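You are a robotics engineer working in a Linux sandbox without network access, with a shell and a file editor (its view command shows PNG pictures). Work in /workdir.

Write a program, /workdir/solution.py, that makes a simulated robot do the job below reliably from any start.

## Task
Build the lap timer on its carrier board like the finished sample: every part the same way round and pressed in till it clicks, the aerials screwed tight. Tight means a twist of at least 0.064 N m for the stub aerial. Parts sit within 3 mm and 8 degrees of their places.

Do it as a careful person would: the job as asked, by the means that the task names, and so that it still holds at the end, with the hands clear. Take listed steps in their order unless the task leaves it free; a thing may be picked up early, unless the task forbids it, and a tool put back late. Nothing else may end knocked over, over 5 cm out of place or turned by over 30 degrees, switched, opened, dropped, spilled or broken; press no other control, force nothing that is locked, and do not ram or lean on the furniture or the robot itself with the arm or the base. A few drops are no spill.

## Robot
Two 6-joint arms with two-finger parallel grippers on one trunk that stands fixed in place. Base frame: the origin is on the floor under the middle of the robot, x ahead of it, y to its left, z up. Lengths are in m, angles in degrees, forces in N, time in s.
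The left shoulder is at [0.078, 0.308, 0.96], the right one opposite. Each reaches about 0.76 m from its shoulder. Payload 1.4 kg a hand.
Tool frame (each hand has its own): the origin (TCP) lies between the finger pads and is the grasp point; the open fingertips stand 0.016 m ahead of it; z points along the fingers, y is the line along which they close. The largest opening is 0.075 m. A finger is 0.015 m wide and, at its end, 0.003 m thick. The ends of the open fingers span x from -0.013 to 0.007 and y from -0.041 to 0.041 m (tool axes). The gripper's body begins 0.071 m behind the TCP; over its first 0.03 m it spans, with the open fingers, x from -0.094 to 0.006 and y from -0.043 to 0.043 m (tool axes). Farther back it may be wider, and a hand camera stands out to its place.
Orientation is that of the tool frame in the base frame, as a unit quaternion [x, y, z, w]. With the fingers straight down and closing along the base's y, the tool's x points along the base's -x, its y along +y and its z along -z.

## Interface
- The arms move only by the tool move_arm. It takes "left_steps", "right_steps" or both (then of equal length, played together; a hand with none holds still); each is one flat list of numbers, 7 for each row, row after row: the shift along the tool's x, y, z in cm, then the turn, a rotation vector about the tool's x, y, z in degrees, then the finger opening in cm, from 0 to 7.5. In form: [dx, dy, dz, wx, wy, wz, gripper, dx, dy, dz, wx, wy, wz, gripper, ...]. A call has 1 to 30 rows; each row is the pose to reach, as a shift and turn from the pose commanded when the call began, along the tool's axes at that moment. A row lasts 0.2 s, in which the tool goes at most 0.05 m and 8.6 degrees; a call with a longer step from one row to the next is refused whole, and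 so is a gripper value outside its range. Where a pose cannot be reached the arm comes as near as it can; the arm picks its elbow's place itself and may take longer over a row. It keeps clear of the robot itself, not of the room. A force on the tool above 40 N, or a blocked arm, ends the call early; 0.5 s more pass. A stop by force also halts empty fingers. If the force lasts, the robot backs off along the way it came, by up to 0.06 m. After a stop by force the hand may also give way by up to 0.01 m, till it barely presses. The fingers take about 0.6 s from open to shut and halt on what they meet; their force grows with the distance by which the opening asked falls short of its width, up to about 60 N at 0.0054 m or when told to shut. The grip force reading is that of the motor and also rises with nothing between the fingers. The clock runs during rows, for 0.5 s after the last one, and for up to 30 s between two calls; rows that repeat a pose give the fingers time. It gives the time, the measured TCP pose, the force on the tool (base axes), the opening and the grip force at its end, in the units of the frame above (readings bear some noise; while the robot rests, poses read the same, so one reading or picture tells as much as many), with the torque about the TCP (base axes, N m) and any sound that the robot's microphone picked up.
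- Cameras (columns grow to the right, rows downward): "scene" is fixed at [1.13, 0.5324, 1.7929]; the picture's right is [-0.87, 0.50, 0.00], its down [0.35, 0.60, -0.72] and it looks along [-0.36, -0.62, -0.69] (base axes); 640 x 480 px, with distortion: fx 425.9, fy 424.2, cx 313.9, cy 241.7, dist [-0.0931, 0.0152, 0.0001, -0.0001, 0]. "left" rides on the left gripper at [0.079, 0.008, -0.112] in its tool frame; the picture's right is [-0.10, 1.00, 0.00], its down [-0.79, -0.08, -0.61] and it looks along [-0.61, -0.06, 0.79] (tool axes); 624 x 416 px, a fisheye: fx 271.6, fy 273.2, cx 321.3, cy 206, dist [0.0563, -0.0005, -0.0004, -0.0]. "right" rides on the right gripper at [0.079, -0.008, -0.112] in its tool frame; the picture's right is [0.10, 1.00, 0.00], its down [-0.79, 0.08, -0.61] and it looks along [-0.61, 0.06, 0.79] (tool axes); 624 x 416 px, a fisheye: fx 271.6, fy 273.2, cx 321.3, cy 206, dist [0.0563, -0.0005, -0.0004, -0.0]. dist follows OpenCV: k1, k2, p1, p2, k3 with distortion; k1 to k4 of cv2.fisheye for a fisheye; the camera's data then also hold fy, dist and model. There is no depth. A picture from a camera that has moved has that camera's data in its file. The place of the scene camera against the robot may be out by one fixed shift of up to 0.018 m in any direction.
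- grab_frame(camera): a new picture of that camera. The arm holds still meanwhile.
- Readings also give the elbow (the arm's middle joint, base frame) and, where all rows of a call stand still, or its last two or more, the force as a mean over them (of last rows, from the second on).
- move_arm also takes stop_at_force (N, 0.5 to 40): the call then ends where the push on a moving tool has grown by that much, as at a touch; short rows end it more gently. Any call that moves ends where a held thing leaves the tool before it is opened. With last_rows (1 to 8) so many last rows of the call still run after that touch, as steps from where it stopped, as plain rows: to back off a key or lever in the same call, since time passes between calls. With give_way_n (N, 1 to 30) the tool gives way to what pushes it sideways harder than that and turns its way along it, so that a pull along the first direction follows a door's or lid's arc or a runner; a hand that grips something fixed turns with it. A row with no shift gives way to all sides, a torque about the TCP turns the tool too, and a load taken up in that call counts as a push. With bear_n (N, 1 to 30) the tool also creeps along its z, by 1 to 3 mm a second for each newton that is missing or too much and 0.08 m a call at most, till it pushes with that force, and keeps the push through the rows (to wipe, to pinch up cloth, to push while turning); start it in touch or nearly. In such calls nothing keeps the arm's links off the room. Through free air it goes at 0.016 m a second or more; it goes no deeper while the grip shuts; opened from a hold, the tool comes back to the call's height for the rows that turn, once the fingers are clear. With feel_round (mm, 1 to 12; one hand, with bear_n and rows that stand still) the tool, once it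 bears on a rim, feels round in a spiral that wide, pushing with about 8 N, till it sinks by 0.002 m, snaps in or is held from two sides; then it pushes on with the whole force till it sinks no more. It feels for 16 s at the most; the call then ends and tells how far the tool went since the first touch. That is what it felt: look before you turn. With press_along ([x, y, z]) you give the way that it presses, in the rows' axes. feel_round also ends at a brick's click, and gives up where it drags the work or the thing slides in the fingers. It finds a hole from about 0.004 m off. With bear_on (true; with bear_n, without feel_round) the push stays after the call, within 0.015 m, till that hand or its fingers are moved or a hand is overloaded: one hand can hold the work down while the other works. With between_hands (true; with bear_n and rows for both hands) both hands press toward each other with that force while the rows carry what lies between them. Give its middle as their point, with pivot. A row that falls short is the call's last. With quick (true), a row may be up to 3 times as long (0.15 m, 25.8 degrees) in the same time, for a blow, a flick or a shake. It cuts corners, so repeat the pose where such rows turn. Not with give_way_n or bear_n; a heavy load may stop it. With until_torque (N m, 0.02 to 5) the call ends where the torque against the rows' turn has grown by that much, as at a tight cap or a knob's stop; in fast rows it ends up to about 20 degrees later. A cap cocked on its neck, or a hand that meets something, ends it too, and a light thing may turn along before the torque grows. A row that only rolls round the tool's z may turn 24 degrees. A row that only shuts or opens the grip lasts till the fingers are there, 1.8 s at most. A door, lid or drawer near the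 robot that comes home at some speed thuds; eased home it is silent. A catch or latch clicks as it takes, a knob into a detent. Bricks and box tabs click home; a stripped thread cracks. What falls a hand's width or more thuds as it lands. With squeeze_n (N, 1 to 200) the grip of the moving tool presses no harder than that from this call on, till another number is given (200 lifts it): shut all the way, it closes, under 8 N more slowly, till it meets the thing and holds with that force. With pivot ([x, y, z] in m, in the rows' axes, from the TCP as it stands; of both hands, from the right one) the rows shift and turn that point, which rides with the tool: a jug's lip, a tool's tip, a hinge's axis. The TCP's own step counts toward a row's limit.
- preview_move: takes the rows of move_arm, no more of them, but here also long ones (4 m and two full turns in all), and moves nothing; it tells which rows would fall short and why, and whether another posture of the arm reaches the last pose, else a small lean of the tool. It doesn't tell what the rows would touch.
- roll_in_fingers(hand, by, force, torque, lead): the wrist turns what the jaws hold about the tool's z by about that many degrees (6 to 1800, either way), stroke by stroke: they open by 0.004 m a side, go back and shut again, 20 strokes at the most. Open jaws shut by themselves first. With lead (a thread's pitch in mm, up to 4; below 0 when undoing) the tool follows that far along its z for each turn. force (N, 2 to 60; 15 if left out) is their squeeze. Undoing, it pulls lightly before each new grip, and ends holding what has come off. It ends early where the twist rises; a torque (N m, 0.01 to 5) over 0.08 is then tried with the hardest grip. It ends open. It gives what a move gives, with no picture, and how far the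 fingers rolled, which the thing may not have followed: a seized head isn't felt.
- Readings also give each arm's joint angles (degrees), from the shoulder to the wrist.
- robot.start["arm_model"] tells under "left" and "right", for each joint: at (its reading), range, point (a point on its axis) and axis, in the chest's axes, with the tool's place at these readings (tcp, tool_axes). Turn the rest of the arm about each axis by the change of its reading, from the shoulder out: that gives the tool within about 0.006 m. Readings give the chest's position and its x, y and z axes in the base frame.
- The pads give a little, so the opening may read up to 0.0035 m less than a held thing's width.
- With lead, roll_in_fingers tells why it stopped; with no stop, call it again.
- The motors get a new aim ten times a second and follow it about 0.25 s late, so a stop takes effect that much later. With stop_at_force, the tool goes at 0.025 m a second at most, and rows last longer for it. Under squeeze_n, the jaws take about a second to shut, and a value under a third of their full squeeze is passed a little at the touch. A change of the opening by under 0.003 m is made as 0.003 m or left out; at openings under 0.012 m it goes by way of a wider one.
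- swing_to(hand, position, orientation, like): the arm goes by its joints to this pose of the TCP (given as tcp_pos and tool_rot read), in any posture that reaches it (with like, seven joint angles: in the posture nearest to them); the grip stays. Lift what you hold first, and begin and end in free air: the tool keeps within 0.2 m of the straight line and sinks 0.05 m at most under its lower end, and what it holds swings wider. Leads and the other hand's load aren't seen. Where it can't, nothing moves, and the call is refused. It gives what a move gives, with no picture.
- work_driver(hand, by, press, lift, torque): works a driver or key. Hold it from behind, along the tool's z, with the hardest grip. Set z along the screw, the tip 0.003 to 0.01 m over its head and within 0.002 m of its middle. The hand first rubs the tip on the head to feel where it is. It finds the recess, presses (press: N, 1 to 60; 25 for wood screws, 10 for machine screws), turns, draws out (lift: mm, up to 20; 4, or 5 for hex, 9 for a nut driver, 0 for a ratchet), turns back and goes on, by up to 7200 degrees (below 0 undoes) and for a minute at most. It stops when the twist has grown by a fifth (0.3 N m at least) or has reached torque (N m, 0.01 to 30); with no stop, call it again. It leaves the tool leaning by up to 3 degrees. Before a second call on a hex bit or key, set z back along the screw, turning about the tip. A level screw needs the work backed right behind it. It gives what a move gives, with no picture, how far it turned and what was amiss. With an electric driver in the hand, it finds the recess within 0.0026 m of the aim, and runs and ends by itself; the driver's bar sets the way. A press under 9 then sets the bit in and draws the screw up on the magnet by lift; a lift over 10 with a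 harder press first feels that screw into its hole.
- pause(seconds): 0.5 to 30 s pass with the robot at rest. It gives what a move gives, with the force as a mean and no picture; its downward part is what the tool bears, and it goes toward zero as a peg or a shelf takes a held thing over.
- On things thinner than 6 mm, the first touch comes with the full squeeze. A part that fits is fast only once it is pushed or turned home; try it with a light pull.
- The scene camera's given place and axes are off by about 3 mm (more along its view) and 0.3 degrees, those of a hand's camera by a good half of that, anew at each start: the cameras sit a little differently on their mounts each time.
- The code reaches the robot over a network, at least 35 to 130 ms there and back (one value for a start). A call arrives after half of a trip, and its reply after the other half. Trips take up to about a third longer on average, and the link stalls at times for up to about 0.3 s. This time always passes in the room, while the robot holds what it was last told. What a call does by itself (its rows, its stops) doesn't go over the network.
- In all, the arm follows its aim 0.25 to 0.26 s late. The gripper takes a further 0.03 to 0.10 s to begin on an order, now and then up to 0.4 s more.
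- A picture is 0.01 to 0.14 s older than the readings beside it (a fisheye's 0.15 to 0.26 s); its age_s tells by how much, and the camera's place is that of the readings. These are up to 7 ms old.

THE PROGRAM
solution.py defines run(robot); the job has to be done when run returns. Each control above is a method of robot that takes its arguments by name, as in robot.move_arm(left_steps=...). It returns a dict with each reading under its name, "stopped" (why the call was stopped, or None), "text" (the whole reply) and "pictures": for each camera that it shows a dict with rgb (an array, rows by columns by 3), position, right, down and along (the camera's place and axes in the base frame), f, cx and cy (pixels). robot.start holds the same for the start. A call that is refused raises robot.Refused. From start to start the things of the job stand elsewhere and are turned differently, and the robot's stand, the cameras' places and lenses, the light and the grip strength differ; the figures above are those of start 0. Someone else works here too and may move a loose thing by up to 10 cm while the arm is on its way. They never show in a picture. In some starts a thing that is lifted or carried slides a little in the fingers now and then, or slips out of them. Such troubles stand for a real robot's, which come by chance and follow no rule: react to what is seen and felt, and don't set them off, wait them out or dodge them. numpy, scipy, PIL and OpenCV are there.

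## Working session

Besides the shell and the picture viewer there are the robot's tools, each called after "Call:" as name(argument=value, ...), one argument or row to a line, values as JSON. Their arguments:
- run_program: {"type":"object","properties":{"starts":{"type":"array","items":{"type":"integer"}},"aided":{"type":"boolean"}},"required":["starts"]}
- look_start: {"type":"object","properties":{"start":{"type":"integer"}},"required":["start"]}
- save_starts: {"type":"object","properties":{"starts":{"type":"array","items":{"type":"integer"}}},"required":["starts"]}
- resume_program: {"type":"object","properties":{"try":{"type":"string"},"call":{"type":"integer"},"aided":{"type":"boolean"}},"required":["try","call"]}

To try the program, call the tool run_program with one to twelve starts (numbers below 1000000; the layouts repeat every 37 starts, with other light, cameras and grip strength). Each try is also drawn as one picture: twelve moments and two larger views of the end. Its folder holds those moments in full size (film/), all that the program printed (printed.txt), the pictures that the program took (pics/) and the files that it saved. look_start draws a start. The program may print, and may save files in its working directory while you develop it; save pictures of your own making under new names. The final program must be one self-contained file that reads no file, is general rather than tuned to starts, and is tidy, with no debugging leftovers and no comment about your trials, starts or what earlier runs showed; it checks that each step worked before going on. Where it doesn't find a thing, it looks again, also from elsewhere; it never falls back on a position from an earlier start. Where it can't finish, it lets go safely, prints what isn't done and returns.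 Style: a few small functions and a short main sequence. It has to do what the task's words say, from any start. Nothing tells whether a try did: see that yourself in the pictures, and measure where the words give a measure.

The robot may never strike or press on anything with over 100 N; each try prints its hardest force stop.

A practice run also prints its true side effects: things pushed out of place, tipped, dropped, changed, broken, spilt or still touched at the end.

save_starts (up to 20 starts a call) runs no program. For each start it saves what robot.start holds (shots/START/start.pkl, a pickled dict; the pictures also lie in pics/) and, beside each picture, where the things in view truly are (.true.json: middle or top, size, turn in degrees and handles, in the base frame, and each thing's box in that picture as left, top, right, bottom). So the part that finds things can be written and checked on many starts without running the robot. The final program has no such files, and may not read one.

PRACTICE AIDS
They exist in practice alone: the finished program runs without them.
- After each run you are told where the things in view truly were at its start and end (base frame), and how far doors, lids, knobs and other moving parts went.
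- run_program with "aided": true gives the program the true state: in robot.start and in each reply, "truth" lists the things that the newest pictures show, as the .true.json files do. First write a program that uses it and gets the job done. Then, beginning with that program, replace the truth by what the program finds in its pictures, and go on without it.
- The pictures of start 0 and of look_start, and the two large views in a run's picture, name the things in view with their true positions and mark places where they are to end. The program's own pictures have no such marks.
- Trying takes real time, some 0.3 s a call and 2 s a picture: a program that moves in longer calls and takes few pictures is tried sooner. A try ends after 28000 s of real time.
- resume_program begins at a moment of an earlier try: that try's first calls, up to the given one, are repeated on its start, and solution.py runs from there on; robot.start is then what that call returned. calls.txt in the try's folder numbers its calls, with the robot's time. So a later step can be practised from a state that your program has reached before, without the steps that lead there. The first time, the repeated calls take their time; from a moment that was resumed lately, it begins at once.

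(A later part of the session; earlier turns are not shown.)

```bash
cd /workdir; cat src/d_detect.py; ls; ls runs | tail -40; cat sm.py tr.sh ed.py dl.py
```

```text
# ---------------------------------------------------------------- finding loose parts

PITCH = 1.5  # mm between the samples of a patch
MAP_START, MAP_SIZE = np.array([-340, -800]), (600, 1400)


@dataclass(eq=False)
class Part:
    kind: Kind
    pose: np.ndarray
    quality: float = 1.0

    @property
    def middle(self):
        return put(self.pose, [0, 0, self.kind.size[2] / 2])

    @property
    def solids(self):
        return moved(self.pose, self.kind.solids)


def height_map(solids, ground=None):
    """The height of the solids over each square millimetre."""
    heights = np.full(MAP_SIZE, -200, F32) if ground is None else ground.copy()
    for solid in solids:
        low = np.clip(np.floor(solid.corners.min(0)[:2]) - MAP_START, 0, MAP_SIZE).astype(int)
        high = np.clip(np.ceil(solid.corners.max(0)[:2]) + 1 - MAP_START, 0, MAP_SIZE).astype(int)
        x, y = np.ogrid[low[0]:high[0], low[1]:high[1]]
        top, bottom = np.inf, -np.inf
        for (a, b, c), offset in zip(solid.normals, solid.offsets):
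            level = (offset - a * (x + MAP_START[0]) - b * (y + MAP_START[1])) / (c if abs(c) > 1e-6 else 1e-6)
            top, bottom = (top, np.maximum(bottom, level)) if c < -1e-6 else (np.minimum(top, level), bottom)
        cells = heights[low[0]:high[0], low[1]:high[1]]
        np.maximum(cells, np.where(top >= bottom, top, -200), out=cells)
    return heights


def height_at(heights, points):
    rows, columns = (np.clip(points[..., i] - (MAP_START[i] - .5), 0, MAP_SIZE[i] - 1).astype(int) for i in (0, 1))
    return heights[rows, columns]


def shifted_as_seen(views, solids):
    """The mat or the tray where it truly lies. The top of each is less yellow than the bench."""
    low, high = solids[0].corners.min(0), solids[0].corners.max(0)
    x, y = (np.arange(low[i] - 27, high[i] + 28) for i in (0, 1))
    votes = np.zeros((2, 51))
    for view in views:
        pixels = view.pixel(np.stack(np.broadcast_arrays(x[:, None], y, high[2]), -1)).astype(F32)
        yellow, clear = (cv2.remap(image.astype(F32), pixels, None, cv2.INTER_LINEAR)
                         for image in (tones(blur(view.rgb.astype(F32), 1))[..., 2], view.clear))
        for axis, (image, usable) in enumerate(((yellow, clear), (yellow.T, clear.T))):
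            rise = ((image[4:] - image[:-4]).clip(-.08, .08) * usable[4:] * usable[:-4])[:, 40:-40].sum(1)
            votes[axis] += np.convolve(rise[-51:] - rise[:51], [1, 2, 3, 2, 1], 'same')
    return moved(at(*votes.argmax(1) - 25), solids)


@cache
def rests(kind):
    """The ways in which a part can lie on a level top, the usual ones first."""
    sides = [turn('y', 90) @ turn('z', spin) for spin in ((0,) if kind.round else (0, 90, 180, 270)[:4 // kind.symmetry])]
    ways = [np.eye(4), turn('y', 180), *sides]
    if kind in (CELL, AERIAL):
        ways = [sides[0], ways[0]]
    ways = [way @ at(z=-kind.size[2] / 2) for way in ways]
    return [at(z=-put(way, corners(kind.solids))[:, 2].min()) @ way for way in ways]


def nearest_rest(kind, pose):
    axes = np.s_[2:3] if kind.round else np.s_[0:3]
    return min(rests(kind), key=lambda rest: norm(rest[2, axes] - pose[2, axes]))


def odds(kind, poses):
    """How likely it is that a part lies in this way."""
    return np.where((abs(poses[..., 2, 2] - rests(kind)[0][2, 2]) < .45) | (kind is FUSE), 1, .75)


def support(ground, part):
    """The level on which a part lies, and by how much its highest prop is higher.

    On an edge it lies on the higher level if that bears nearly half of it.
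    """
    points = part.kind.bulk @ part.pose[:3, :3].T + part.middle
    under = np.sort(height_at(ground, points[points[:, 2] < points[:, 2].min() + 3.5]).clip(-32))
    level = under[len(under) * 3 // 5:].mean()
    return level, under[-1] - level


def unlike(seen, colour, darker, brighter):
    """Under 1 where a tone could be this colour in some light."""
    strength = norm(colour[1:]) + 1e-6
    along = seen[..., 1:] @ colour[1:] / strength - strength
    across = seen[..., 1:] @ (colour[:0:-1] * [1, -1]) / strength
    light = seen[..., 0] - colour[0]
    off = np.maximum(np.maximum(-light - darker, light - brighter), 0)
    return (along / (.25 + .45 * strength)) ** 2 + (across / (.25 + .15 * strength)) ** 2 + (off / .45) ** 2


def outlines(kind, turns, plane, steps):
    """A part in each orientation as seen square to a plane: twice the colour's number, plus one if it faces up."""
    to_part = (np.swapaxes(turns[:, :3, :3], 1, 2) @ plane[:3, :3]).astype(F32)
    grid = np.stack(np.broadcast_arrays(steps, steps[:, None], 1), -1).astype(F32)
    shape = (len(turns), len(steps), len(steps))
    depth, face, colours = np.full(shape, np.inf, F32), np.full(shape, -1, np.int8), {}
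    for solid in moved(at(z=-kind.size[2] / 2), kind.solids):
        outline = solid.corners @ to_part[..., :2]
        inside = (steps >= outline.min(1)[..., None]) & (steps <= outline.max(1)[..., None])
        which, row, column = np.nonzero(inside[:, 1, :, None] & inside[:, 0, None])
        normals = (solid.normals @ to_part + 1e-6).astype(F32).T
        slope = normals[2][:, which]
        cuts = (solid.offsets.astype(F32)[:, None] - normals[0][:, which] * grid[row, column, 0]
                - normals[1][:, which] * grid[row, column, 1]) / slope
        entries = np.where(slope < 0, cuts, -np.inf)
        entry = entries.max(0)
        hit = (entry < np.where(slope < 0, np.inf, cuts).min(0)) & (entry < depth[which, row, column])
        numbers = [2 * colours.setdefault(tuple(colour), len(colours)) for colour in solid.colours]
        looks, place = numbers + (turns[:, 2, :3] @ solid.normals.T > .5), (which[hit], row[hit], column[hit])
        depth[place], face[place] = entry[hit], looks[which[hit], entries[:, hit].argmax(0)]
    return face, list(colours)


class Scan:
    """A picture parted into bench and things, in which parts are sought one after the other."""

    def __init__(self, bench, view):
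        self.bench, self.view = bench, view
        tops = ([TABLE], bench.mat, bench.tray, [LEDGE])
        bodies = [(solids, inv(view.camera)) for solids in (*tops, moved(bench.carrier, bench.board()), FIXTURES)]
        drawing = Drawing(view.lens, bodies, np.s_[0:view.lens.size[1], 0:view.lens.size[0]])
        body = drawing.body[drawing.face[:, :, 0]]
        self.points = put(view.camera, np.moveaxis(drawing.rays[..., 0], 0, -1) / (drawing.nearness[..., :1] + 1e-6))
        self.known = view.clear & (grow(np.uint8((body < 0) | (body > 3 + (view.information is not None))), 1) == 0)
        image = blur(view.rgb.astype(F32), .6)
        areas = [(self.known & (body == i), colour) for i, colour in enumerate((WOOD, PINK, PLANK, SLATE))]
        areas = [(area, colour, np.median(image[area], 0)) for area, colour in areas if area.sum() > 300]
        gain = np.average([usual / colour for _, colour, usual in areas] + [np.ones(3)], 0,
                          [area.sum() * (colour != SLATE) for area, colour, _ in areas] + [1])
        self.tones = tones(image / gain)
        unlike_board = (((self.tones - tones(mean4(drawing.colours[drawing.face]))) / [1, .4, .4]) ** 2).sum(2)
        unlike_board = cv2.morphologyEx(unlike_board.astype(F32).clip(0, 1), cv2.MORPH_OPEN, np.ones((5, 5)))
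        self.taken, self.on_carrier = np.zeros(body.shape, F32), grow(np.uint8(body == 4), 2) > 0
        self.thing = self.known * np.where(self.on_carrier, unlike_board, F32(1))
        for area, _, usual in areas:
            near = grow(np.uint8(area), 4) > 0
            self.thing[near] = np.minimum(self.thing, self.unlike_top(area, tones(usual / gain)))[near]

    def unlike_top(self, area, usual):
        """How much each pixel differs from this top as it looks nearby, in glare or in shade."""
        shaded = unlike(self.tones, usual, .5, .2) * 4
        plain = area * (shaded < .6)
        for _ in range(5):
            weight = (plain * area).astype(F32)
            local = (blur(self.tones * weight[..., None], 5) + usual * 1e-3) / (blur(weight, 5) + 1e-3)[..., None]
            differs = (((self.tones - local) / [.28, .16, .2]) ** 2).sum(2)
            plain = (differs < .3) | (shaded < .3)
        return np.minimum(np.minimum(differs, shaded), 1)

    def patch(self, point):
        """Samples the picture on a plane through the point that faces the camera."""
        self.plane = facing(self.view.camera, point)
        steps = np.arange(-36, 37) * PITCH
        grid = put(self.plane, np.stack(np.broadcast_arrays(steps, steps[:, None], 0), -1))
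        pixels = self.view.pixel(grid).astype(F32)
        seen, thing, known, taken = (cv2.remap(image.astype(F32), pixels, None, cv2.INTER_LINEAR)
                                     for image in (self.tones, self.thing, self.known, self.taken))
        self.sample, self.gains = (seen, thing, known, taken), {}

    def gain(self, colour, upward):
        """What each sample of the patch says for a face of this colour."""
        if (colour, upward) not in self.gains:
            seen, thing, known, taken = self.sample
            misfit = np.minimum(unlike(seen, tones(np.multiply(colour, 1 if upward else SIDE_LIGHT)), .2, .2), 1)
            self.gains[colour, upward] = (thing - .8 * misfit) * known * (1 - taken) - .3 * taken - .05 * (1 - known)
        return self.gains[colour, upward]

    def match(self, kind, turns, reach):
        """For each of a part's orientations its best score in the patch, its shift there and its area."""
        half = int(norm(kind.size) / 2 / PITCH)
        reach = min(reach, 36 - half)
        steps = np.arange(-half, half + 1) * PITCH
        face, looks = outlines(kind, turns, self.plane, steps)
        scores, edge = 0, 36 - half - reach
        for index in np.unique(face)[1:]:
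            gain = self.gain(looks[index // 2], index % 2)[edge:73 - edge, edge:73 - edge].astype(F32)
            used = (face == index).any(0)
            shifted = np.lib.stride_tricks.sliding_window_view(gain, (2 * reach + 1,) * 2)[used]
            scores = scores + (face[:, used] == index).astype(F32) @ shifted.reshape(len(shifted), -1)
        shifts = (np.stack(np.divmod(scores.argmax(1), 2 * reach + 1)[::-1], 1) - reach) * PITCH
        return scores.max(1), shifts, (face >= 0).sum((1, 2))

    def rest_on_ground(self, kind, attitude, point):
        """The part as it lies on the ground, on the line of sight through a point."""
        eye, rise = origin(self.view.camera), nearest_rest(kind, attitude)[2] @ [0, 0, kind.size[2] / 2, 1]
        level = height_at(self.bench.ground, point + kind.bulk).max(initial=-32)
        for _ in range(3):
            point = eye + (point - eye) * (level + rise - eye[2]) / (point[2] - eye[2])
            part = Part(kind, at(*point) @ attitude @ at(z=-kind.size[2] / 2))
            level = support(self.bench.ground, part)[0]
        return part

    def guesses(self, kind):
        """The likeliest few, distinct ways in which a part may lie in the patch: (score, kind, orientation, point)."""
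        yaws = turn('z', np.arange(0, 360, 20))
        ways = [frame(way[:3, :3], (0, 0, 0)) for way in rests(kind)]
        turns = [(yaws[:len(yaws) // kind.symmetry + 1] if abs(way[2, 2]) > .5 else yaws) @ way for way in ways]
        turns = np.concatenate(turns)
        scores, shifts, _ = self.match(kind, turns, 12 if max(kind.size) > 30 else 8)
        scores = scores * odds(kind, turns)
        for _ in range(min(4, len(turns) // 6)):
            best = scores.argmax()
            yield scores[best], kind, turns[best], put(self.plane, [*shifts[best], 0])
            scores[norm(gap(turns[best], turns), axis=1) < 50] = 0

    def polish(self, kind, attitude, point):
        """Turns a guess to its best score, and tilts it where it may lie tilted. Gives the score and the part."""
        part = self.rest_on_ground(kind, attitude, point)
        self.patch(part.middle)
        axes, up = 'z' if self.bench.lies_level(part) else 'zxy', attitude[2, :3]
        for size in (16, 10, 10, 6, 3):
            turns = np.array([attitude] + [turn(axis, size * way) @ attitude for axis in axes for way in (1, -1)])
            scores, shifts, areas = self.match(kind, turns, 3)
            tilts = np.degrees(np.arccos(np.clip(turns[:, 2, :3] @ up, -1, 1)))
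            scores = scores - areas * (.015 * (tilts > 1) + .0012 * tilts)
            best = scores.argmax()
            attitude = turns[best]
        part = self.rest_on_ground(kind, attitude, put(self.plane, [*shifts[best], 0]))
        part.quality = scores[best] / areas[best]
        return scores[best], part

    def best_part(self, point, kinds):
        """The part that best explains the picture round a point. One that was seen there before gets a hearing too."""
        self.patch(point)
        guesses = sorted((guess for kind in kinds for guess in self.guesses(kind)), key=lambda guess: -guess[0])
        earlier = [(np.inf, part.kind, frame(part.pose[:3, :3], (0, 0, 0)), part.middle)
                   for part in self.bench.loose if part.kind in kinds and norm(part.middle - point) < max(part.kind.size) * .6]
        best, best_merit = None, 5
        for rough, *guess in earlier + guesses[:12]:
            if rough > max(.7 * best_merit, 12):
                score, part = self.polish(*guess)
                score = score * odds(part.kind, part.pose)
                if score > best_merit and part.quality > .2:
                    match = self.bench.refine(self.view, part, 3 + 5 * (rough == np.inf))
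                    merit = score * max(match, 0) ** 2
                    part.quality = part.quality * match + .1 * (rough == np.inf and match > .7)
                    if merit > best_merit and match > .55:
                        best, best_merit = part, merit
        return best

    def parts(self, kinds, centre, radius):
        """All parts of these kinds that lie within the radius."""
        x, y = self.points[..., 0], self.points[..., 1]
        open_ground = (np.hypot(x - centre[0], y - centre[1]) < radius) & (x < 130) & (y > -640) & (y < 380)
        on_carrier = (abs(centre - origin(self.bench.carrier))[:2] < [85, 125]).all()
        open_ground &= on_carrier | ~self.on_carrier
        sigma = 4.5 * self.view.lens.focal[0] / norm(centre - origin(self.view.camera))
        earlier = np.zeros_like(self.thing)
        for part in self.bench.loose:
            cv2.circle(earlier, self.view.pixel(part.middle).round().astype(int), 2, .45, -1)
        found = []
        for _ in range(30):
            heat = np.maximum(blur(self.thing * (1 - self.taken), sigma), earlier * (1 - self.taken)) * open_ground
            peak = np.unravel_index(heat.argmax(), heat.shape)
            if heat[peak] < .4:
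                break
            sight = self.points[peak] - origin(self.view.camera)
            part = self.best_part(self.points[peak] + sight * 7 / sight[2], kinds)
            if part and part.quality > .3:
                outline = cv2.convexHull(self.view.pixel(corners(part.solids)).round().astype(np.int32))
                cv2.fillConvexPoly(self.taken, outline, 1)
                found.append(part)
                if self.taken[peak]:
                    continue
            open_ground &= norm(self.points - self.points[peak], axis=-1) > 9
        return found


__pycache__
b1.py
b2.py
b3.py
ba.py
bmodel.py
boards.json
build.py
buz.pkl
c1.py
cams.pkl
common_dev.py
core.py
dev
dl.py
dv.py
e1.py
ed.py
ev.pkl
ev.py
ev2.pkl
ev2.py
f1.out
f3.out
fake.py
fits.pkl
k1.py
l1.py
l2.py
lag.npy
lib.py
mont.py
old
p.out
pics
pl.py
pm0.py
r1.py
runs
sh.py
shots
sm.py
sm.sh
solution.py
src
st.py
st2.py
st3.py
start0
survey.pkl
t1.py
t2.py
t3.py
t4.py
t5.py
tr.sh
trace.txt
v
vis.py
023_start1
023_start10
023_start2
023_start21
023_start3
023_start34
023_start4
023_start7
024_start0
025_start0
025_start1
025_start10
025_start14
025_start2
025_start23
025_start3
025_start4
025_start5
025_start6
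025_start7
025_start9
026_start0
026_start10
026_start14
026_start7
027_start2
028_start114
028_start153
028_start191
028_start231
028_start269
028_start310
028_start349
028_start37
028_start38
028_start393
028_start434
028_start76
fake1
fake3
"""sm.py RUN [start]: one line per seat"""
import sys,re,glob
for f in sorted(glob.glob(f'runs/{int(sys.argv[1]):03d}_start{sys.argv[2] if len(sys.argv)>2 else "*"}/trace.txt'),key=lambda f:int(f.split('start')[1].split('/')[0])):
    print('==',f.split('/')[1],end='');out=[];t0=None
    for l in open(f):
        m=re.match(r'\[(\d+) (\d+) (\d+)/(\d+)\] +(.*)',l)
        if not m: continue
        n,t,w,c,r=m.groups()
        if r.startswith('INSTALL'): out.append([f'{n}@{t} '+r[8:].split('[')[0].split()[-1 if 'module' not in r and 'cap' not in r else 0][:5]])
        elif r.startswith('END'): out.append([f'END {n} calls {t}s wall {w} cpu {c}'])
        elif not out: continue
        elif r.startswith('take '): out[-1].append('T'+re.search(r' p(-?\d+)',r).group(1))
        elif r.startswith('goal stage'): out[-1].append('>st')
        elif r.startswith('goal SEAT'): out[-1].append('>'+(re.search(r"p(-?\d+)",r).group(1) if 'None' not in r else 'None'))
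        elif r.startswith('HOOKED'): out[-1].append('h')
        elif r.startswith('PUSH'): w=r.split();out[-1].append(('!' if w[1]=='21' else '!!') if w[2]=='True' else '' if w[1]=='21' else 'x')
        elif r.startswith('SCREWED'): out[-1].append('S' if 'True' in r[:14] else 'S?')
        elif r.startswith('FREE False'): out[-1].append('(held)')
        elif r.startswith('TROUBLE'): out[-1].append(f'[{n} '+re.sub(r'^TROUBLE (the )?(stub aerial|video receiver|power module|\w+) ','',r).strip()[:22]+']')
        elif r.startswith(('SEARCH','BLOCKER','CARRIER','REFUSED')): out[-1].append(r[:4])
        elif r.startswith('<'):
            if 'left the' in r or 'thud' in r or 'limit' in r or 'reach' in r or 'crack' in r: out[-1].append(f'<{n} '+' '.join(k for k in('left the','thud','limit','reach','crack') if k in r)+'>')
    print('\n  '+'\n  '.join(' '.join(x for x in o if x) for o in out if len(o)>1 or 'END' in o[0]))
#!/bin/bash
# tr.sh folder [pattern]
grep -E "${2:-INSTALL|TROUBLE|<move|REFUSED|goal|Error}" runs/$1/trace.txt | sed -E 's/^\[([0-9]+) [0-9]+ [0-9\/]+\] +/\1 /; s/ +/ /g; s/\[ /[/g; s/; the commanded pose is now the measured one//; s/hand out of reach, approached as far as the arm can/OOR/; s/\(1 is at the shoulder\)//' | cut -c1-${3:-170}
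def edit(f,*pairs):
    s=open(f).read()
    for a,b in zip(pairs[::2],pairs[1::2]):
        if isinstance(a,tuple):
            i=s.index(a[0]);j=s.index(a[1],i) if a[1] else len(s);s=s[:i]+b+s[j:]
        else:
            assert s.count(a)==1,(a,s.count(a));s=s.replace(a,b)
    open(f,'w').write(s)
from lib import *
import pickle,glob,json,common_dev
from mont import mont
np.set_printoptions(precision=2,suppress=True,linewidth=170,legacy='1.25')
_L={}
def lens_of(folder,arm):
    if (folder,arm) not in _L:
        j=json.load(open(sorted(glob.glob(f'{folder}/pics/*_{arm}.json'))[0]));j['rgb']=np.zeros((416,624,3));_L[folder,arm]=Lens(j)
    return _L[folder,arm]
def load(run,start='*'):
    f=sorted(glob.glob(f'/workdir/runs/{run:03d}_start{start}'))[0];d=pickle.load(open(f+'/log.pkl','rb'));d['folder']=f;return d
def view(d,i):
    v=d['views'][i];f=d['folder'];fs=sorted(x for x in glob.glob(f+'/pics/*.png') if '/000_' not in x)
    fs.sort(key=lambda x:int(x.split('/')[-1].split('_')[0]))
    return View(cv2.imread(fs[i-len(d['views'])] if i>=0 else fs[i])[:,:,::-1].copy(),lens_of(f,v['arm']),v['camera'],v['mount'],v['opening'],v['joints'])
def ortho(v,x0,x1,y0,y1,z,res,grid=0):
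    X,Y=np.meshgrid(np.arange(x1,x0,-res),np.arange(y1,y0,-res),indexing='ij')
    uv=v.pixel(np.stack([X,Y,0*X+z],-1)).astype(F32);im=cv2.remap(v.rgb[:,:,::-1].copy(),uv,None,cv2.INTER_CUBIC)
    if grid:
        for x in np.arange(np.ceil(x0/grid)*grid,x1,grid):
            for y in np.arange(np.ceil(y0/grid)*grid,y1,grid): cv2.circle(im,(int((y1-y)/res),int((x1-x)/res)),2 if x%100==0 and y%100==0 else 1,(255,255,0),-1)
    return im
def close(v,P,half=25,size=150):
    z=np.array(P,float)-origin(v.camera);z/=norm(z);x=np.cross(z,[0,0,1]);x/=norm(x);y=np.cross(z,x);k=np.linspace(-half,half,size)
    uv=v.pixel(P+k[None,:,None]*x+k[:,None,None]*y).astype(F32);return cv2.remap(v.rgb[:,:,::-1].copy(),uv,None,cv2.INTER_CUBIC)
def drawn(v,bodies,alpha=1):
    w=np.s_[0:416,0:624];D=Drawing(v.lens,[(s,inv(v.camera)@p) for s,p in bodies],w);R=mean4(D.colours[D.face]);a=mean4((D.face>0).astype(F32))[...,None]
    return View(np.clip(R if alpha==1 else v.rgb*(1-a*alpha)+R*a*alpha,0,255).astype(np.uint8),v.lens,v.camera,v.mount,v.opening,v.joints)
class FakeRobot:
    Refused=ValueError
    def __init__(s,d):
        st=int(d['folder'].split('start')[-1]);s.start=common_dev.start(st%37)
def rig_of(d):
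    rig=Rig(FakeRobot(d));rig.base=d['base']
    for a in rig.arms: a.errors=np.r_[d['errors'][a.name],0,0][:17];a.tcp_sightings=d['tcp'][a.name];rig.sightings[a]=list(d['sightings'][a.name])
    return rig
NAMES={'video receiver module':RECEIVER,'green processor module':PROCESSOR,'purple logger module':LOGGER,'blue display module':DISPLAY,'red power module':POWER,'round buzzer':BUZZER,'yellow fuse':FUSE,'round cell':CELL,'stub aerial':AERIAL,'red key cap':STOP_CAP,'green key cap':START_CAP,'menu knob':KNOB}
def centre_of(v):
    c=v.camera;r=(c@turn('x',19))[:3,2];return origin(c)-origin(c)[2]*r/r[2]
def parts_of(L): return [Part(KINDS[k],p,q) for k,p,q in L]
FURN=height_map([TABLE,LEDGE,*FIXTURES])
def bench_of(d,i):
    v=d['views'][i];b=Bench.__new__(Bench);b.loose,b.fitted=parts_of(v['loose']),parts_of(v['fitted']);b.tray=moved(at(*v['tray']),TRAY);b.carrier=v.get('carrier',np.eye(4));b.failures=[];b.furniture=FURN;b.mat=moved(at(*v.get('mat',(0,0,0))),MAT);b.rig=type('R',(),{})();b.update();return b
def fitpics(d,fits,half=22,size=130):
    ims=[]
    for f in fits:
        v=view(d,f['view']);k=KINDS[f['kind']];m=put(f['pose'],[0,0,k.size[2]/2]);b=bench_of(d,f['view']);h=half*max(k.size)/24 if half<30 else half
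        im=np.vstack([close(v,m,h,size),close(drawn(v,[(k.solids,f['pose']),(b.board(),np.eye(4)),(v.hand[:4],v.tool)]),m,h,size)])
        cv2.putText(im,f"{d['folder'].split('start')[-1]}.{f['view']} m{f['match']:.2f}",(1,10),0,.38,(255,255,0),1);ims.append(im)
    return ims
```

```bash
cd /workdir; export OMP_NUM_THREADS=1 OPENBLAS_NUM_THREADS=1; python sm.py 28 | cut -c1-260
```

```text
== 028_start37
  40@60 fuse T-5 >st T-35 >55 h !
  83@165 buzze T35 >35 h !
  108@213 aeria T15 >st T-40 >50 h S
  224@457 aeria T15 >st T-40 >50 h S
  355@714 aeria T20 >st T-40 >50 h h S
  479@962 aeria T-1 >st T-40 >50 h h S
  904@1503 recei CARR T35 (held) [917 does not come up] T35 (held) [929 does not come up] T45 [942 does not hold the vide] [947 is not where it was] T-0 >st T30 >30 h !
  989@1725 recei T-15 >st T30 >30 <1020 limit> >st [1029 arm was stopped on its] T30 >30 h !
  1054@1935 recei T4 [1064 did not get down to th] T8 [1073 did not get down to th] T3 [1083 did not get down to th] T21 >st T25 >25 <1113 reach> h !
  1128@2111 recei T58 >st T20 >20 h !
  1172@2210 power T15 >15 h !
  1198@2283 displ T20 >20 h x >st [1237 has shifted in the fin] T-14 >-15 h x h x (held) x (held) x (held)
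  END 1288 calls 2497s wall 5863 cpu 355
== 028_start38
  40@80 fuse T5 >st T-35 >55 <71 left the> [75 does not hold the fuse] T10 >st T-30 >st T-20 >-20 h !
  136@319 buzze T25 >25 h x h x h !!
  191@448 aeria T0 >st T-40 >50 h S
  300@682 aeria T0 >st T-40 CARR >50 h S
  410@914 aeria T0 CARR >st T-40 >50 h S
  520@1140 aeria T-5 >st T-40 >50 h S
  630@1364 recei T30 >30 h !
  655@1414 recei T30 >30 h !
  681@1468 recei T15 >15 h x h !
  720@1556 recei T15 >st T20 >20 h !
  763@1650 power T5 >5 h !
  789@1700 displ T10 >st T10 >10 h !
== 028_start76
  40@60 fuse T15 >st T-35 >55 h !
  84@155 buzze [88 is not where it was] T19 >20 h x >st [124 cannot go in as it is ] T20 >21 h x >st [160 cannot go in as it is ] T20 >19 h x h x h x h x >st [235 did not go into its so] T20 >20 h x h x h x >st [299 cannot go in as it is ] T-0 >0 >st [321 cann
  375@850 aeria T14 >st T-30 >60 h S
  486@1074 aeria T14 >st T-30 >60 h S
  597@1299 aeria T9 >st T-35 >55 h S
  706@1510 aeria T-0 >st T-30 >60 h S
  822@1755 recei T-0 >0 h !
  847@1809 recei T-0 >st T10 >10 h !
  889@1973 recei T10 >st T20 >20 h !
  931@2064 recei T-5 >st T20 >20 h !
  973@2151 power T-15 >st T5 >5 h !
  1015@2261 displ T0 >0 h !
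  1040@2320 proce T-1 >0 h !
  1065@2373 logge T-0 >0 h x h x h x h x >st [1140 did not go into its so]
  END 1141 calls 2556s wall 6196 cpu 395
== 028_start114
  40@63 fuse T50 <48 limit> >st T-0 >0 h !
  84@158 buzze T35 >35 h x h !
  125@243 aeria T-35 >55 h h [168 does not hold the stub] BLOC T15 >st T-40 >50 h S
  317@638 aeria T-5 >st T-40 >50 h S
  428@874 aeria T3 >st T-40 >50 h h S
  550@1111 aeria T0 >st T-40 >50 h S
  660@1328 recei T26 >25 h x h !
  700@1408 recei T45 (held) [713 does not come up] T-0 >st T10 >10 h !
  756@1527 recei T30 >30 h !
  782@1580 recei T0 >st T5 >5 h !
  826@1670 power T7 >st T15 >15 h !!
  872@1768 displ T15 >15 h x h x h x h x >st [947 did not go into its so] T10 >10 h x h !!
  988@2104 proce T30 >30 h x (held) !
  1018@2179 logge SEAR T35 (held) [1032 does not come up] T35 (held) [1044 does not come up] T31 (held) [1056 does not come up] T30 (held) [1068 does not come up] T30 [1076 does not lie as it did] T45 (held) [1088 does not come up] [1092 is not where it was] T
  END 1109 calls 2404s wall 5820 cpu 385
== 028_start153
  40@64 fuse T-20 >st T-0 >0 h !!
  85@171 buzze T20 >20 h x >st [121 cannot go in as it is ] T24 >None >st T19 >None >st T20 >20 h !
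  180@367 aeria T-35 >55 h h h h S
  312@626 aeria T0 >st T-40 >50 h S
  422@854 aeria T14 >st T-40 >50 h h S
  544@1102 aeria T30 >st T-40 >50 h h S
  666@1343 recei T45 >45 h !
  692@1399 recei T21 >st T10 >10 h !
  735@1486 recei T16 >st T21 >20 h !
  779@1578 recei T-0 >st T5 >5 h !
  823@1671 power T9 >10 h !
  848@1723 displ T34 >35 h !
  874@1846 proce T40 >40 h !
  900@1903 logge T19 >st T0 >0 h x >st [955 cannot go in as it is ] T0 >0 h x (held) x (held) x (held) x (held)
  995@2136 cell T0 >0 h !
  1015@2184 cell T5 >5 h !
  1036@2229 knob T-0 >0 >st [1058 knob has shifted in th] T0 [1066 knob does not lie as i] T0 >st [1085 knob has shifted in th] [1089 knob is not where it w] T-0 >None >st T-0 >1 h x >st >st [1142 knob cannot go in as i]
  END 1143 calls 2453s wall 5953 cpu 333
== 028_start191
  40@60 fuse T50 [49 does not lie as it did] T-0 >st T50 [76 did not get down to th] T-25 >st T0 >0 h !
  120@259 buzze T30 >30 h x h x h x h x >st [195 did not go into its so] T25 >25 h !
  220@497 aeria T-35 >55 h S
  313@688 aeria T-0 >st T-40 >50 h h S
  435@931 aeria T-5 >st T-40 >50 h S
  544@1151 aeria T0 >st T-40 >50 h h h [617 does not hold the stub] T15 >st T-40 >50 h h S
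  754@1552 recei T20 >20 h !
  779@1603 recei T10 >10 h !
  804@1659 recei T25 >25 h !
  830@1713 recei T20 >st T10 >10 h !
  873@1846 power T15 >15 h !
  898@1924 displ T25 >25 h !
  924@1979 proce T30 >30 h x h !
  963@2069 logge SEAR T5 >st T-0 >0 h x h x h x h x >st [1059 did not go into its so] T-0 >0 h !
  1084@2368 cell T-1 >0 h !
  END 1105 calls 2412s wall 5997 cpu 350
== 028_start231
  40@57 fuse T10 >st T-35 >55 h !
  83@140 buzze T20 >None >st T20 >20 h x >st [138 cannot go in as it is ] T20 >None >st T20 >None >st T20 >20 h x h x (held) x h x >st [237 did not go into its so] T20 >20 h x >st [273 cannot go in as it is ] T20 >None >st T20 >None >st T20 >None >st T19 >None
  375@693 aeria T-1 >st T-35 >55 h S
  485@917 aeria T25 >st T-35 >55 >st [529 has shifted in the fin] T-35 >55 h S
  661@1239 aeria T20 >st T-35 >55 h S
  772@1454 aeria T-3 >st T-30 [799 did not get down to th] T-30 [808 did not get down to th] T51 [817 did not get down to th] T-30 [826 did not get down to th] T50 [835 did not get down to th] T0 >st T-35 [863 did not get down to th] T-35 [872 did not get down
  899@1722 recei T5 >5 CARR h !
  924@1786 recei T21 >20 h x h !
  964@1874 recei T20 >20 h !
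  990@2002 recei T-1 >st T20 >20 h !
  1033@2092 power T10 >10 h !
  1059@2146 displ T10 >10 h !
  1084@2198 proce T-0 >0 h !
  1110@2266 logge T4 >5 h x (held) x h x (held) x (held)
  1160@2393 cell T-0 >0 h !
  END 1181 calls 2443s wall 5876 cpu 335
== 028_start269
  40@60 fuse T5 >st T-40 >50 h !
  85@169 buzze T45 >45 h !
  111@241 aeria T20 >st T-0 >st T-35 >55 h h h [206 does not hold the stub] BLOC T-24 >st T-30 >60 h S
  402@768 aeria T-5 >st T-35 >55 h h S
  610@1104 aeria T10 >st T-10 >st T-35 >55 h S
  759@1392 aeria T30 [769 did not get down to th] [773 is not where it was] T-0 [780 arm was stopped on its] [784 is not where it was] T30 [793 did not get down to th] [797 is not where it was] T-0 [805 does not lie as it did] [809 is not where it was] SEAR T2
  838@1546 recei T39 >40 h !
  864@1603 recei T50 >50 h !
  889@1655 recei T35 >35 h !
  914@1704 recei [916 cannot be gripped as i] [920 is not where it was] SEAR
== 028_start310
  40@69 fuse T15 >st T-35 >55 h !
  85@188 buzze T55 >None >st T55 >None >st T55 >None >st T55 >None >st T55 >None >st T55 >None >st T55 >None >st T55 >None >st T55 >55 h x CARR >st [260 cannot go in as it is ] [262 cannot be gripped as i] [264 cannot be gripped as i] [266 cannot be gripped as
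  266@522 aeria T-30 [276 did not get down to th] CARR T-30 [285 did not get down to th] T19 >st T-30 >60 h h [442 does not hold the stub] BLOC CARR CARR [448 is not where it was] T45 >st T-30 >60 h h h h >st [537 did not go onto its st] T-29 >60 h <666 left t
  731@1461 aeria T25 >st T-30 >60
== 028_start349
  40@74 fuse [43 cannot be gripped as i] T45 [52 does not lie as it did] T45 [62 does not lie as it did] T45 [72 does not lie as it did] [76 is not where it was] SEAR [126 loose fuse was found]
  126@511 buzze T45 >None >st T45 >45 h x (held) x h x h x >st [213 did not go into its so] T50 >50 h x h !
  253@804 aeria T-35 >55 h [319 does not hold the stub] BLOC CARR [325 is not where it was] T50 >st T50 >50 h h h h (held) >st [415 did not go onto its st] T50 >50 h [446 does not hold the stub] BLOC CARR [450 cannot be gripped as i] T-2 >st T-30 >60 h (held) 
  668@1779 aeria CARR T50 >51 h <693 reach> [699 does not hold the stub] CARR T50 CARR [707 does not lie as it did] T50 (held) [720 does not come up] T50 (held) [733 does not come up] T-25 [743 did not get down to th] [747 is not where it was] T48 (held) [761 
  849@2373 aeria T40 (held) [862 does not come up]
  END 863 calls 2414s wall 5779 cpu 952
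== 028_start393
  40@78 fuse T15 >st T50 >st T45 >45 h x h x h x >st [145 cannot go in as it is ] T45 >45 h x (held) x (held) x (held) x (held)
  189@466 buzze T45 >45 CARR h !
  215@524 aeria T-30 >60 h [246 does not hold the stub] BLOC [251 cannot be gripped as i] T25 >st T-40 >50 h S
  398@901 aeria BLOC T36 CARR >st T-40 >50 h S
  597@1255 aeria T29 >st T-30 >60 CARR h h S
  737@1530 aeria [740 cannot be gripped as i] [742 cannot be gripped as i] T16 >st T-40 >50 h S
  876@1820 recei T40 >40 h !
== 028_start434
  40@67 fuse T5 >st T-35 >55 h !
  84@184 buzze T29 >None >st T25 >25 h x >st [138 cannot go in as it is ] T24 >None >st T24 >25 h !
  180@363 aeria T30 >st T-40 >50 h S
  292@602 aeria T0 >st T-40 >50 h S
  402@834 aeria T0 >st T-40 >50 h S
  512@1058 aeria T24 >st T35 >st T-40 >50 h CARR (held) (held) (held) [646 does not hold the stub] T14 (held) [658 does not come up] [660 cannot be gripped as i] T14 (held) [672 does not come up] T20 (held) [684 does not come up] T14 (held) [696 does not come 
  745@1540 recei T15 >15 h x h x h !
  798@1668 recei T10 >10 h !
  823@1724 recei T20 >20 h !
  849@1781 recei T-0 >st <863 left the> T10 >10 h x (held) x (held) x CARR h x >st [925 did not go into its so] T30 [934 did not get down to th] T50 [943 did not get down to th] T-13 [952 did not get down to th] T9 >st T-44 [980 did not get down to th] T53 [98
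  END 1101 calls 2517s wall 5949 cpu 433
```

```bash
cd /workdir; cat fake.py; cat build.py; free -m
```

```text
"""fake.py START [slip] : runs solution.py on a crude kinematic stand-in, to catch logic errors"""
import sys,os,importlib.util,time
import pl
from dl import *
class Fake:
    class Refused(Exception): pass
    def __init__(s,st,trouble=0):
        s.start=common_dev.start(st);c=-origin(locate_carrier(s.start['pictures']['scene']))[:2];c=np.round(c/50)*50
        s.base=at(*-c,-CARRIER_HEIGHT);s.parts=pl.parts(st,c);s.rng=np.random.default_rng(st);s.t=0;s.trouble=trouble;s.A={};s.seated=set()
        for n,side in(('left',1),('right',-1)):
            p=frame(Rotation.from_quat(s.start[n+'_tool_rot']).as_matrix(),np.multiply(s.start[n+'_tcp_pos'],1e3))
            s.A[n]=dict(side=side,cmd=p,pose=p,w=75,held=None,lens=Lens(s.start['pictures'][n]))
        s.G=height_map([TABLE,*MAT,TRAY[0]]);s.H=height_map(CARRIER,s.G)
    def true(s,a,pose=None):
        q=inverse(a['side'],a['pose'] if pose is None else pose)[0];return s.base@forward(a['side'],q+misreading(q,np.zeros(17)))
    def reply(s,**k):
        r=dict(time=s.t,stopped=None,text='');r.update(k)
        for n,a in s.A.items():
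            r.update({n+'_tcp_pos':(origin(a['pose'])/1e3).round(4).tolist(),n+'_tool_rot':Rotation.from_matrix(a['pose'][:3,:3]).as_quat().round(3).tolist(),n+'_grip_width':a['w']/1e3,n+'_contact_force':[0,0,0],n+'_ft_torque':[0,0,0]})
        return r
    def drop(s,p):
        m=p.middle+np.r_[s.rng.normal(0,6,2),0];R=rests(p.kind);R=R[0] if s.rng.random()<.6 else R[s.rng.integers(len(R))]
        p.pose=at(m[0],m[1],max(BENCH,height_at(s.H,m)))@turn('z',s.rng.uniform(0,360))@R;print('FAKE dropped',p.kind.name,p.middle)
    def move_arm(s,**k):
        n='left' if 'left_steps' in k else 'right';a=s.A[n];rows=np.reshape(k[n+'_steps'],(-1,7));c0=a['cmd'];heard=''
        assert len(rows)<=30
        for r in rows:
            c=c0@step(np.r_[r[:3]*10,r[3:6]]);g=gap(a['cmd'],c)
            if norm(g[:3])>50 or norm(g[3:])>8.6: raise s.Refused('step %s'%g)
            a['cmd']=c;p=a['held'];s.t+=.2
            if p is None: a['pose']=c;continue
            new=s.true(a,c)@a['rel'];seat=min(p.kind.seats,key=lambda t:norm(origin(t)-origin(p.pose)));near=norm((origin(seat)-origin(p.pose))[:2])<8
            if p in s.seated:
                if p.kind is AERIAL and norm(origin(new)-origin(seat))<5: a['pose']=c;p.pose=new
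                continue
            depth=origin(seat)[2]+p.kind.rim-origin(new)[2] if near else height_at(s.G,p.middle)-put(new,corners(p.kind.solids))[:,2].min()
            if depth<=0: a['pose']=c;p.pose=new;a['touch']=False
            elif not a.get('touch'): a['pose']=at(z=depth)@c if depth<8 else a['pose'];p.pose=s.true(a)@a['rel'];a['touch']=True
            if near and depth>(10 if p.kind is AERIAL else 40) and norm((origin(seat)-origin(p.pose))[:2])<8 and s.rng.random()<.12:
                tw=min((seat@turn('z',i*360/p.kind.symmetry) for i in range(p.kind.symmetry)),key=lambda t:norm(gap(t,p.pose)[3:]))
                if norm(gap(tw,p.pose)[3:])<16: a['pose']=inv(s.base)@tw@inv(p.pose)@s.base@a['pose'];p.pose=tw;a['rel']=inv(s.true(a))@tw;s.seated.add(p);heard='snap'
            if s.trouble and depth<-15 and s.rng.random()<s.trouble: s.drop(p);a['held']=None;a['w']=0;return s.reply(stopped='the thing left the hand')
        o=rows[-1,6]*10;s.t+=.5
        if 'until_torque' in k: return s.reply(stopped='torque')
        if o>0:
            a['w']=o
            if a['held'] and a['held'] not in s.seated:
                p=a['held'];h=corners(p.solids)[:,2].min()-height_at(s.G,p.middle)
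                if h>3: s.drop(p)
            a['held']=None
        elif a['w']>0 and a['held'] is None:
            T=s.true(a);a['w']=0
            for p in s.parts:
                line=put(T,[(x,y,z) for y in np.arange(-38,38,.25) for x,z in((0,14),(0,8),(-4,14),(4,14))]);inside=np.any([(line@x.normals.T<=x.offsets).all(1) for x in p.solids],0)
                if inside.any():
                    ys=np.repeat(np.arange(-38,38,.25),4)[inside]
                    if abs(ys.mean())<9:
                        if p not in s.seated: p.pose=T@at(y=-(ys.max()+ys.min())/2)@inv(T)@p.pose
                        a.update(w=np.ptp(ys)-1.2,held=p,rel=inv(T)@p.pose,touch=True);break
        if s.trouble and s.rng.random()<s.trouble and len(rows)>8:
            P=[p for p in s.parts if p not in s.seated and all(x['held'] is not p for x in s.A.values())]
            if P:
                p=P[s.rng.integers(len(P))];m=p.middle+np.r_[s.rng.uniform(-70,70,2),0]
                if abs(height_at(grow(s.H,25),m)-height_at(s.G,p.middle))<.1 and m[0]>-165 and m[0]<0 and min(norm(q.middle-m) for q in s.parts)>40: p.pose=at(*m-p.middle)@p.pose;print('FAKE moved',p.kind.name)
        return s.reply(heard=heard)
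    def swing_to(s,hand,position,orientation,like):
        a=s.A[hand];a['cmd']=a['pose']=frame(Rotation.from_quat(orientation).as_matrix(),np.multiply(position,1e3));return s.reply()
    def grab_frame(s,camera):
        a=s.A[camera];m=at(78.9,7.7*a['side'],-112.3)@turn('z',90+5.6*a['side'])@turn('x',-37.75);T=s.true(a);eye=inv(T@m)
        D=Drawing(a['lens'],[([TABLE,*MAT,*TRAY,*CARRIER,*FIXTURES],eye),(hand_solids(a['w']+1.2*(a['held'] is not None)),inv(m))]+[(p.solids,eye) for p in s.parts],np.s_[0:416,0:624])
        up=D.normals[:,2:].clip(0,1);C=D.colours*(SIDE_LIGHT+up*np.subtract(1,SIDE_LIGHT));C[0]=90
        rgb=(blur(mean4(C.astype(F32)[D.face]),.7)+s.rng.normal(0,2,(416,624,3))).clip(0,255).astype(np.uint8);c=a['pose']@m
        return s.reply(pictures={camera:dict(s.start['pictures'][camera],rgb=rgb,position=origin(c)/1e3,right=c[:3,0],down=c[:3,1],along=c[:3,2])})
if __name__=='__main__':
    st=int(sys.argv[1]);f=Fake(st,float(sys.argv[2]) if len(sys.argv)>2 else 0);d=f'/workdir/runs/fake{st}';os.makedirs(d,exist_ok=True);os.system(f'cp /workdir/solution.py {d}/');os.chdir(d);sys.path.insert(0,d)
    import solution;solution.run(f);print('FAKE',st,'seated',len(f.seated),'sim time',round(f.t),'cpu',round(time.process_time()),[p.kind.name for p in f.parts if p not in f.seated][:6])
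"""build.py [extra dev file ...]: concatenates src/*.py (+ dev files) into solution.py; lib.py = src only"""
import sys,glob
src=''.join(open(f).read() for f in sorted(glob.glob('/workdir/src/*.py')))
src=src.rstrip('\n')+'\n'
open('/workdir/lib.py','w').write(src)
open('/workdir/solution.py','w').write(src+''.join('\n\n'+open(f).read() for f in sys.argv[1:]))
               total        used        free      shared  buff/cache   available
Mem:            3984         345        3424          13         446        3639
Swap:              0           0           0
```

```bash
cd /workdir; for r in 027_start2 026_start0 026_start7 025_start0 024_start0; do echo $r; tail -1 runs/$r/trace.txt | cut -c1-100; done; cat runs/028_start38/calls.txt | sed -n '191,215p' | cut -c1-150; ./tr.sh 028_start38 . 200 | sed -n '/^191 /,/^300 /p' | head -90
```

```text
027_start2
[261 2 75/1] END
026_start0
[63 110 165/5] END
026_start7
[55 118 166/5] END
025_start0
[215 374 808/71] END
024_start0
[180 291 536/15] END
191 INSTALL stub aerial [58. -27. 5.9]
193 locate v45 m0.90 moved [-0.3 0.1 0.5 -0.2 0.4 0.2] reg [0.1 -0.8 -1.4 -0.8 -0.1 0.1]
193 locate v45 m0.90 moved [0.1 -0.7 0.5 -0.2 0.4 -1.4] reg [0.1 -0.8 -1.4 -0.8 -0.1 0.1]
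193 locate v45 m0.83 moved [0.7 1.5 0.5 -0.1 -0.2 0.1] reg [0.1 -0.8 -1.4 -0.8 -0.1 0.1]
193 locate v45 m0.83 moved [0.9 1.9 0.6 -0.2 -0.2 1.7] reg [0.1 -0.8 -1.4 -0.8 -0.1 0.1]
193 locate v45 m0.51 moved [-0.6 -0.5 0.2 -0.1 -0.1 -0.9] reg [0.1 -0.8 -1.4 -0.8 -0.1 0.1]
193 locate v45 m0.95 moved [-0. -0.3 0.3 -0.1 -0.1 -0.2] reg [0.1 -0.8 -1.4 -0.8 -0.1 0.1]
193 locate v45 m0.95 moved [0.6 0.8 0.4 -0.1 -0.1 0.4] reg [0.1 -0.8 -1.4 -0.8 -0.1 0.1]
193 locate v45 m0.93 moved [-0. -0.5 -0.1 0.1 0.1 -5.8] reg [0.1 -0.8 -1.4 -0.8 -0.1 0.1]
193 locate v45 m0.93 moved [-1. -1.1 -0.1 0.1 0.1 -4.2] reg [0.1 -0.8 -1.4 -0.8 -0.1 0.1]
193 scan v45 [-118.9 38.3 -5. ] ['video receiver [-103. -14.1 -3.6] yaw 75 tilt 0 q0.77', 'stub aerial [-118.8 38.1 -4.9] yaw 105 tilt 90 q0.85', 'green key cap [-144.6 -20.8 -6.1] yaw 28 tilt 0 q0.85
193 take stub aerial [-118.8 38.1 -4.9] yaw 105 tilt 90 q0.85 right p0 y105 l-0 cost 14.2
195 lower 12 0 [1. -1. -1.1] lag [-2.2 6. -8.8 7. -1.5 -1.4]
196 locate v46 m0.89 moved [-0.1 -0.1 -0.2 -0.3 -0.1 0.2] reg [0.1 -2.3 -1.3 -0.7 -0.3 -0. ]
197 lower 26 0 [0.9 0.9 1.6] lag [-2.3 1.1 -3.6 1.2 -1.7 -2.8]
200 FREE True 8.5
202 locate v47 m0.86 moved [-0.1 0.2 -0.8 0.4 -0.1 -0. ] reg [-0.5 -1.4 -1.7 -0.6 -0.2 0.1]
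202 taken w11.8 slip [0.7 -0. 1.2 -0.1 0.2 -0. ]
202 goal stage (array([-116.3, 20.5, -5.2]), 'p0 y150 l0', 'slack 21')
204 lower 12 0 [0.9 -0.3 -0.6] lag [-1.6 1.8 -2.1 0.8 -1.3 -0.1]
205 lower 16 1 [0.2 1.1 -6.4] lag [-1.6 1.8 -2.1 0.8 -1.3 -0.1]
210 locate v48 m0.87 moved [-0.1 -0.1 0.3 -0.1 0.3 -3.3] reg [-0.6 0.2 -1.1 -0.8 -0.4 0.2]
210 locate v48 m0.87 moved [0.7 -0.3 0.4 -0.1 0.3 1.2] reg [-0.6 0.2 -1.1 -0.8 -0.4 0.2]
210 locate v48 m0.48 moved [0.3 -1.1 0. -0.3 0.1 -2.2] reg [-0.6 0.2 -1.1 -0.8 -0.4 0.2]
210 locate v48 m0.89 moved [0.9 1.1 0.3 0.3 -0.4 0. ] reg [-0.6 0.2 -1.1 -0.8 -0.4 0.2]
210 locate v48 m0.89 moved [0.5 2.2 0.3 0.2 -0.3 -1.4] reg [-0.6 0.2 -1.1 -0.8 -0.4 0.2]
210 locate v48 m0.94 moved [-0.1 0.1 -0.1 0. 0.2 -4.1] reg [-0.6 0.2 -1.1 -0.8 -0.4 0.2]
210 locate v48 m0.94 moved [-0.6 0.4 -0.1 0. 0.2 -0.9] reg [-0.6 0.2 -1.1 -0.8 -0.4 0.2]
210 locate v48 m0.95 moved [-1.3 0.3 0.4 0. -0.1 -0.2] reg [-0.6 0.2 -1.1 -0.8 -0.4 0.2]
210 locate v48 m0.95 moved [-0.7 0.9 0.5 0. -0.1 0.9] reg [-0.6 0.2 -1.1 -0.8 -0.4 0.2]
210 scan v48 [-138. 33. -5.2] ['video receiver [-102.9 -14.2 -3.8] yaw 74 tilt 1 q0.74', 'cell [-130.9 105.5 -2.2] yaw 55 tilt 90 q0.75', 'green key cap [-144.6 -20.8 -6.1] yaw -4 tilt 0 q0.81', 'stub
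210 take stub aerial [-139. 26.9 -4.9] yaw 150 tilt 90 q0.87 right p-40 y150 l-0 cost 5.9
212 lower 12 0 [1.4 -0. -0.6] lag [-1.7 -1.3 3.6 -7.6 0.1 -3.1]
213 locate v49 m0.93 moved [0.2 0. 0.1 -0.1 -0. -0. ] reg [0.4 -3. -3.7 -0.8 -0.4 -0.1]
214 lower 26 0 [0.2 0.2 -0.2] lag [-2.3 2.5 -4.8 2.6 -1.9 -3.2]
217 FREE True 9.7
219 locate v50 m0.89 moved [0.4 -0.1 0.4 -0.6 -1.1 0.2] reg [-0.1 -2.8 -4. -0.7 -0.5 -0. ]
219 taken w11.3 slip [-0.1 0. -0.5 -0.1 -0.6 0.1]
219 goal SEAT ('p50 y90 l0', 'slack 16')
221 lower 12 0 [0. -0.7 -0.6] lag [-1.3 3.5 -4.9 5.9 -3.2 -3.7]
222 locate v51 m0.88 moved [-0.4 1.4 0.2 0.2 0.3 0.2] reg [0.8 -1. -0. -0.6 -0.1 0.2]
222 AT [-1.8 -0.5 10.9 7.3 0.2 0.1] raw [-1.9 0.7 10.9 7.4 0.4 0.2] slip [0.2 -0.1 -0.5 0.1 -0.6 0. ] m0.88 
223 lower 8 1 [1.3 -0.6 0.4] lag [-1.3 3.5 -4.9 5.9 -3.2 -3.7]
225 locate v52 m0.86 moved [-0.1 0.4 -0.1 -0.1 0. -0.1] reg [0.7 -0.5 0.9 -0.6 -0.2 0.2]
225 ON [-3.6 -0.6 5. 8. 0.5 -0.2] raw [-3.6 -0.2 5. 8. 0.5 -0.2] slip [0.1 -0.2 -0.7 0.1 -0.6 -0. ] m0.86 want z5.1
228 lower 8 1 [0.8 0.2 -0.1] lag [-1.3 3.5 -4.9 5.9 -3.2 -3.7]
229 HOOKED [-0.1 2. ] [-0. 0.] [-0. -0.7 1. -0.2 -0.1 -0.1]
230 locate v53 m0.81 moved [0.1 1.5 -0.3 0. 0. 0. ] reg [0.7 1.5 1.6 -0.2 -0.1 0.8]
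230 AT [0. 1.7 2. 0.1 0.1 0.4] raw [-0. 3. 1.9 0.2 0.1 0.4] slip [0.1 0. -0.9 0.1 -0.6 -0. ] m0.81 
296 <move_arm> {'stopped': 'stopped in row 3 (right hand): the torque grew by the amount asked'}
297 SCREWED True [-0.9 2. 5.6 0.4 -0. -1.1] (array([59.7, -34.3, 29.4]), -107.0, 0)
300 INSTALL stub aerial [58. 27. 5.9]cat: runs/028_start38/calls.txt: No such file or directory
```

```bash
cd /workdir; export OMP_NUM_THREADS=1 OPENBLAS_NUM_THREADS=1; cat st.py; python st.py 28 fuse buzzer cell menu | cut -c1-220 | head -120
```

```text
import re,glob,sys,collections
import numpy as np
R=collections.defaultdict(list)
for f in sorted(glob.glob('runs/0[2-9]*/trace.txt')):
    if int(f[5:8])<int(sys.argv[1]): continue
    kind=None;cur=None
    for l in open(f):
        m=re.match(r'\[(\d+) (\d+) (\d+)/(\d+)\] +(.*)',l)
        if not m: continue
        n,t,w,c,r=m.groups()
        if r.startswith('take '): kind=r[5:].split('[')[0].strip()
        elif r.startswith('taken'): width=r.split()[1]
        elif r.startswith('goal SEAT') and 'None' not in r:
            p,y=map(int,re.search(r"p(-?\d+) y(-?\d+)",r).groups());cur=[f[5:8]+'.'+f.split('start')[1].split('/')[0]+'@'+n,p,y,width,''];R[kind].append(cur)
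        elif r.startswith('ON '): cur[4]+=' z%.1f'%float(re.search(r'slip \[([^\]]*)',r).group(1).split()[2])
        elif r.startswith('HOOKED'): cur[4]+=' h%.0f'%float(re.findall(r'\[([^\]]*)',r)[2].split()[2])
        elif r.startswith('PUSH'):
            w=r.split();z=float(re.findall(r'\[([^\]]*)',r)[0].split()[2]);cur[4]+=('!' if w[1]=='21' else '!!') if w[2]=='True' else '' if w[1]=='21' else 'x%.0f'%z
for k in sys.argv[2:]:
    for kk in R:
        if k in kk:
            print(kk)
            for c in sorted(R[kk],key=lambda c:abs(abs(c[2])-90)): print('  ',*c)
fuse
   028.114@70 0 90 w10.9  z-0.1 h5!
   028.153@70 0 90 w10.8  z2.3 h5!!
   028.191@106 0 90 w10.9  z0.8 h6!
   028.38@121 -20 90 w10.9  z1.3 h4!
   028.231@69 55 0 w12.7  z1.2 h3!
   028.269@71 50 0 w12.7  z-1.5 h5!
   028.310@71 55 0 w12.8  z-1.3 h3!
   028.37@69 55 0 w12.7  z0.3 h3!
   028.38@69 55 0 w12.8 
   028.393@89 45 0 w13.0  z2.3 h3x4 z2.7 h5x5 z3.7 h6x8
   028.393@157 45 0 w13.0  z1.5 h4x3x2x3x3
   028.434@70 55 0 w12.7  z-0.8 h4!
   028.76@70 55 0 w12.8  z-0.1 h4!
buzzer
   028.76@99 20 99 w14.4  z4.1 h6x7
   028.231@248 20 -105 w14.3  z4.2 h3x4
   028.76@135 21 -68 w14.4  z3.5 h2x3
   028.38@148 25 60 w14.5  z2.3 h5x6 z2.4 h0x1 z3.1 h1!!
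   028.114@96 35 45 w14.3  z0.9 h6x8 z0.6 h0!
   028.153@96 20 -45 w14.3  z3.1 h1x2
   028.191@131 30 -45 w14.5  z3.1 h5x6 z3.9 h6x7 z4.1 h7x7 z4.9 h3x4
   028.231@113 20 -45 w14.3  z7.0 h7x7
   028.231@183 20 45 w14.3  z0.4 h3x4 z0.5 h3x4x3 z0.6 h3x4
   028.269@97 45 45 w14.2  z-0.8 h0!
   028.37@94 35 45 w14.3  z1.7 h-2!
   028.393@201 45 45 w14.3  z0.2 h0!
   028.434@113 25 -45 w14.2  z6.5 h4x5
   028.76@246 20 45 w14.4  z3.4 h6x3 z3.0 h6x7 z3.6 h1x1
   028.76@310 0 135 w14.2 
   028.310@234 55 30 w14.4  z1.8 h-3x10
   028.349@155 45 -30 w14.3  z1.9 h3x4x4 z2.9 h2x4 z4.8 h3x4
   028.76@332 15 15 w14.2  z2.4 h5x6 z2.6 h6x6 z2.8 h1!!
   028.76@171 19 -13 w14.4  z2.3 h1x2 z3.4 h6x7 z2.4 h5x6 z3.1 h5x6
   028.153@166 20 0 w14.4  z5.7 h2!
   028.191@206 25 0 w14.5  z2.8 h2!
   028.349@224 50 0 w14.3  z-0.4 h2x15 z-0.5 h2!
   028.434@166 25 0 w14.6  z3.9 h0!
cell
   028.153@1006 0 90 w17.3  h5!
   028.153@1027 5 90 w17.5  h5!
   028.191@1095 0 90 w17.2  h4!
   028.231@1171 0 -92 w17.0  h6!
menu knob
   028.153@1117 1 -56 w18.6  z-0.5 h4x4
   028.153@1047 0 30 w18.4 
```

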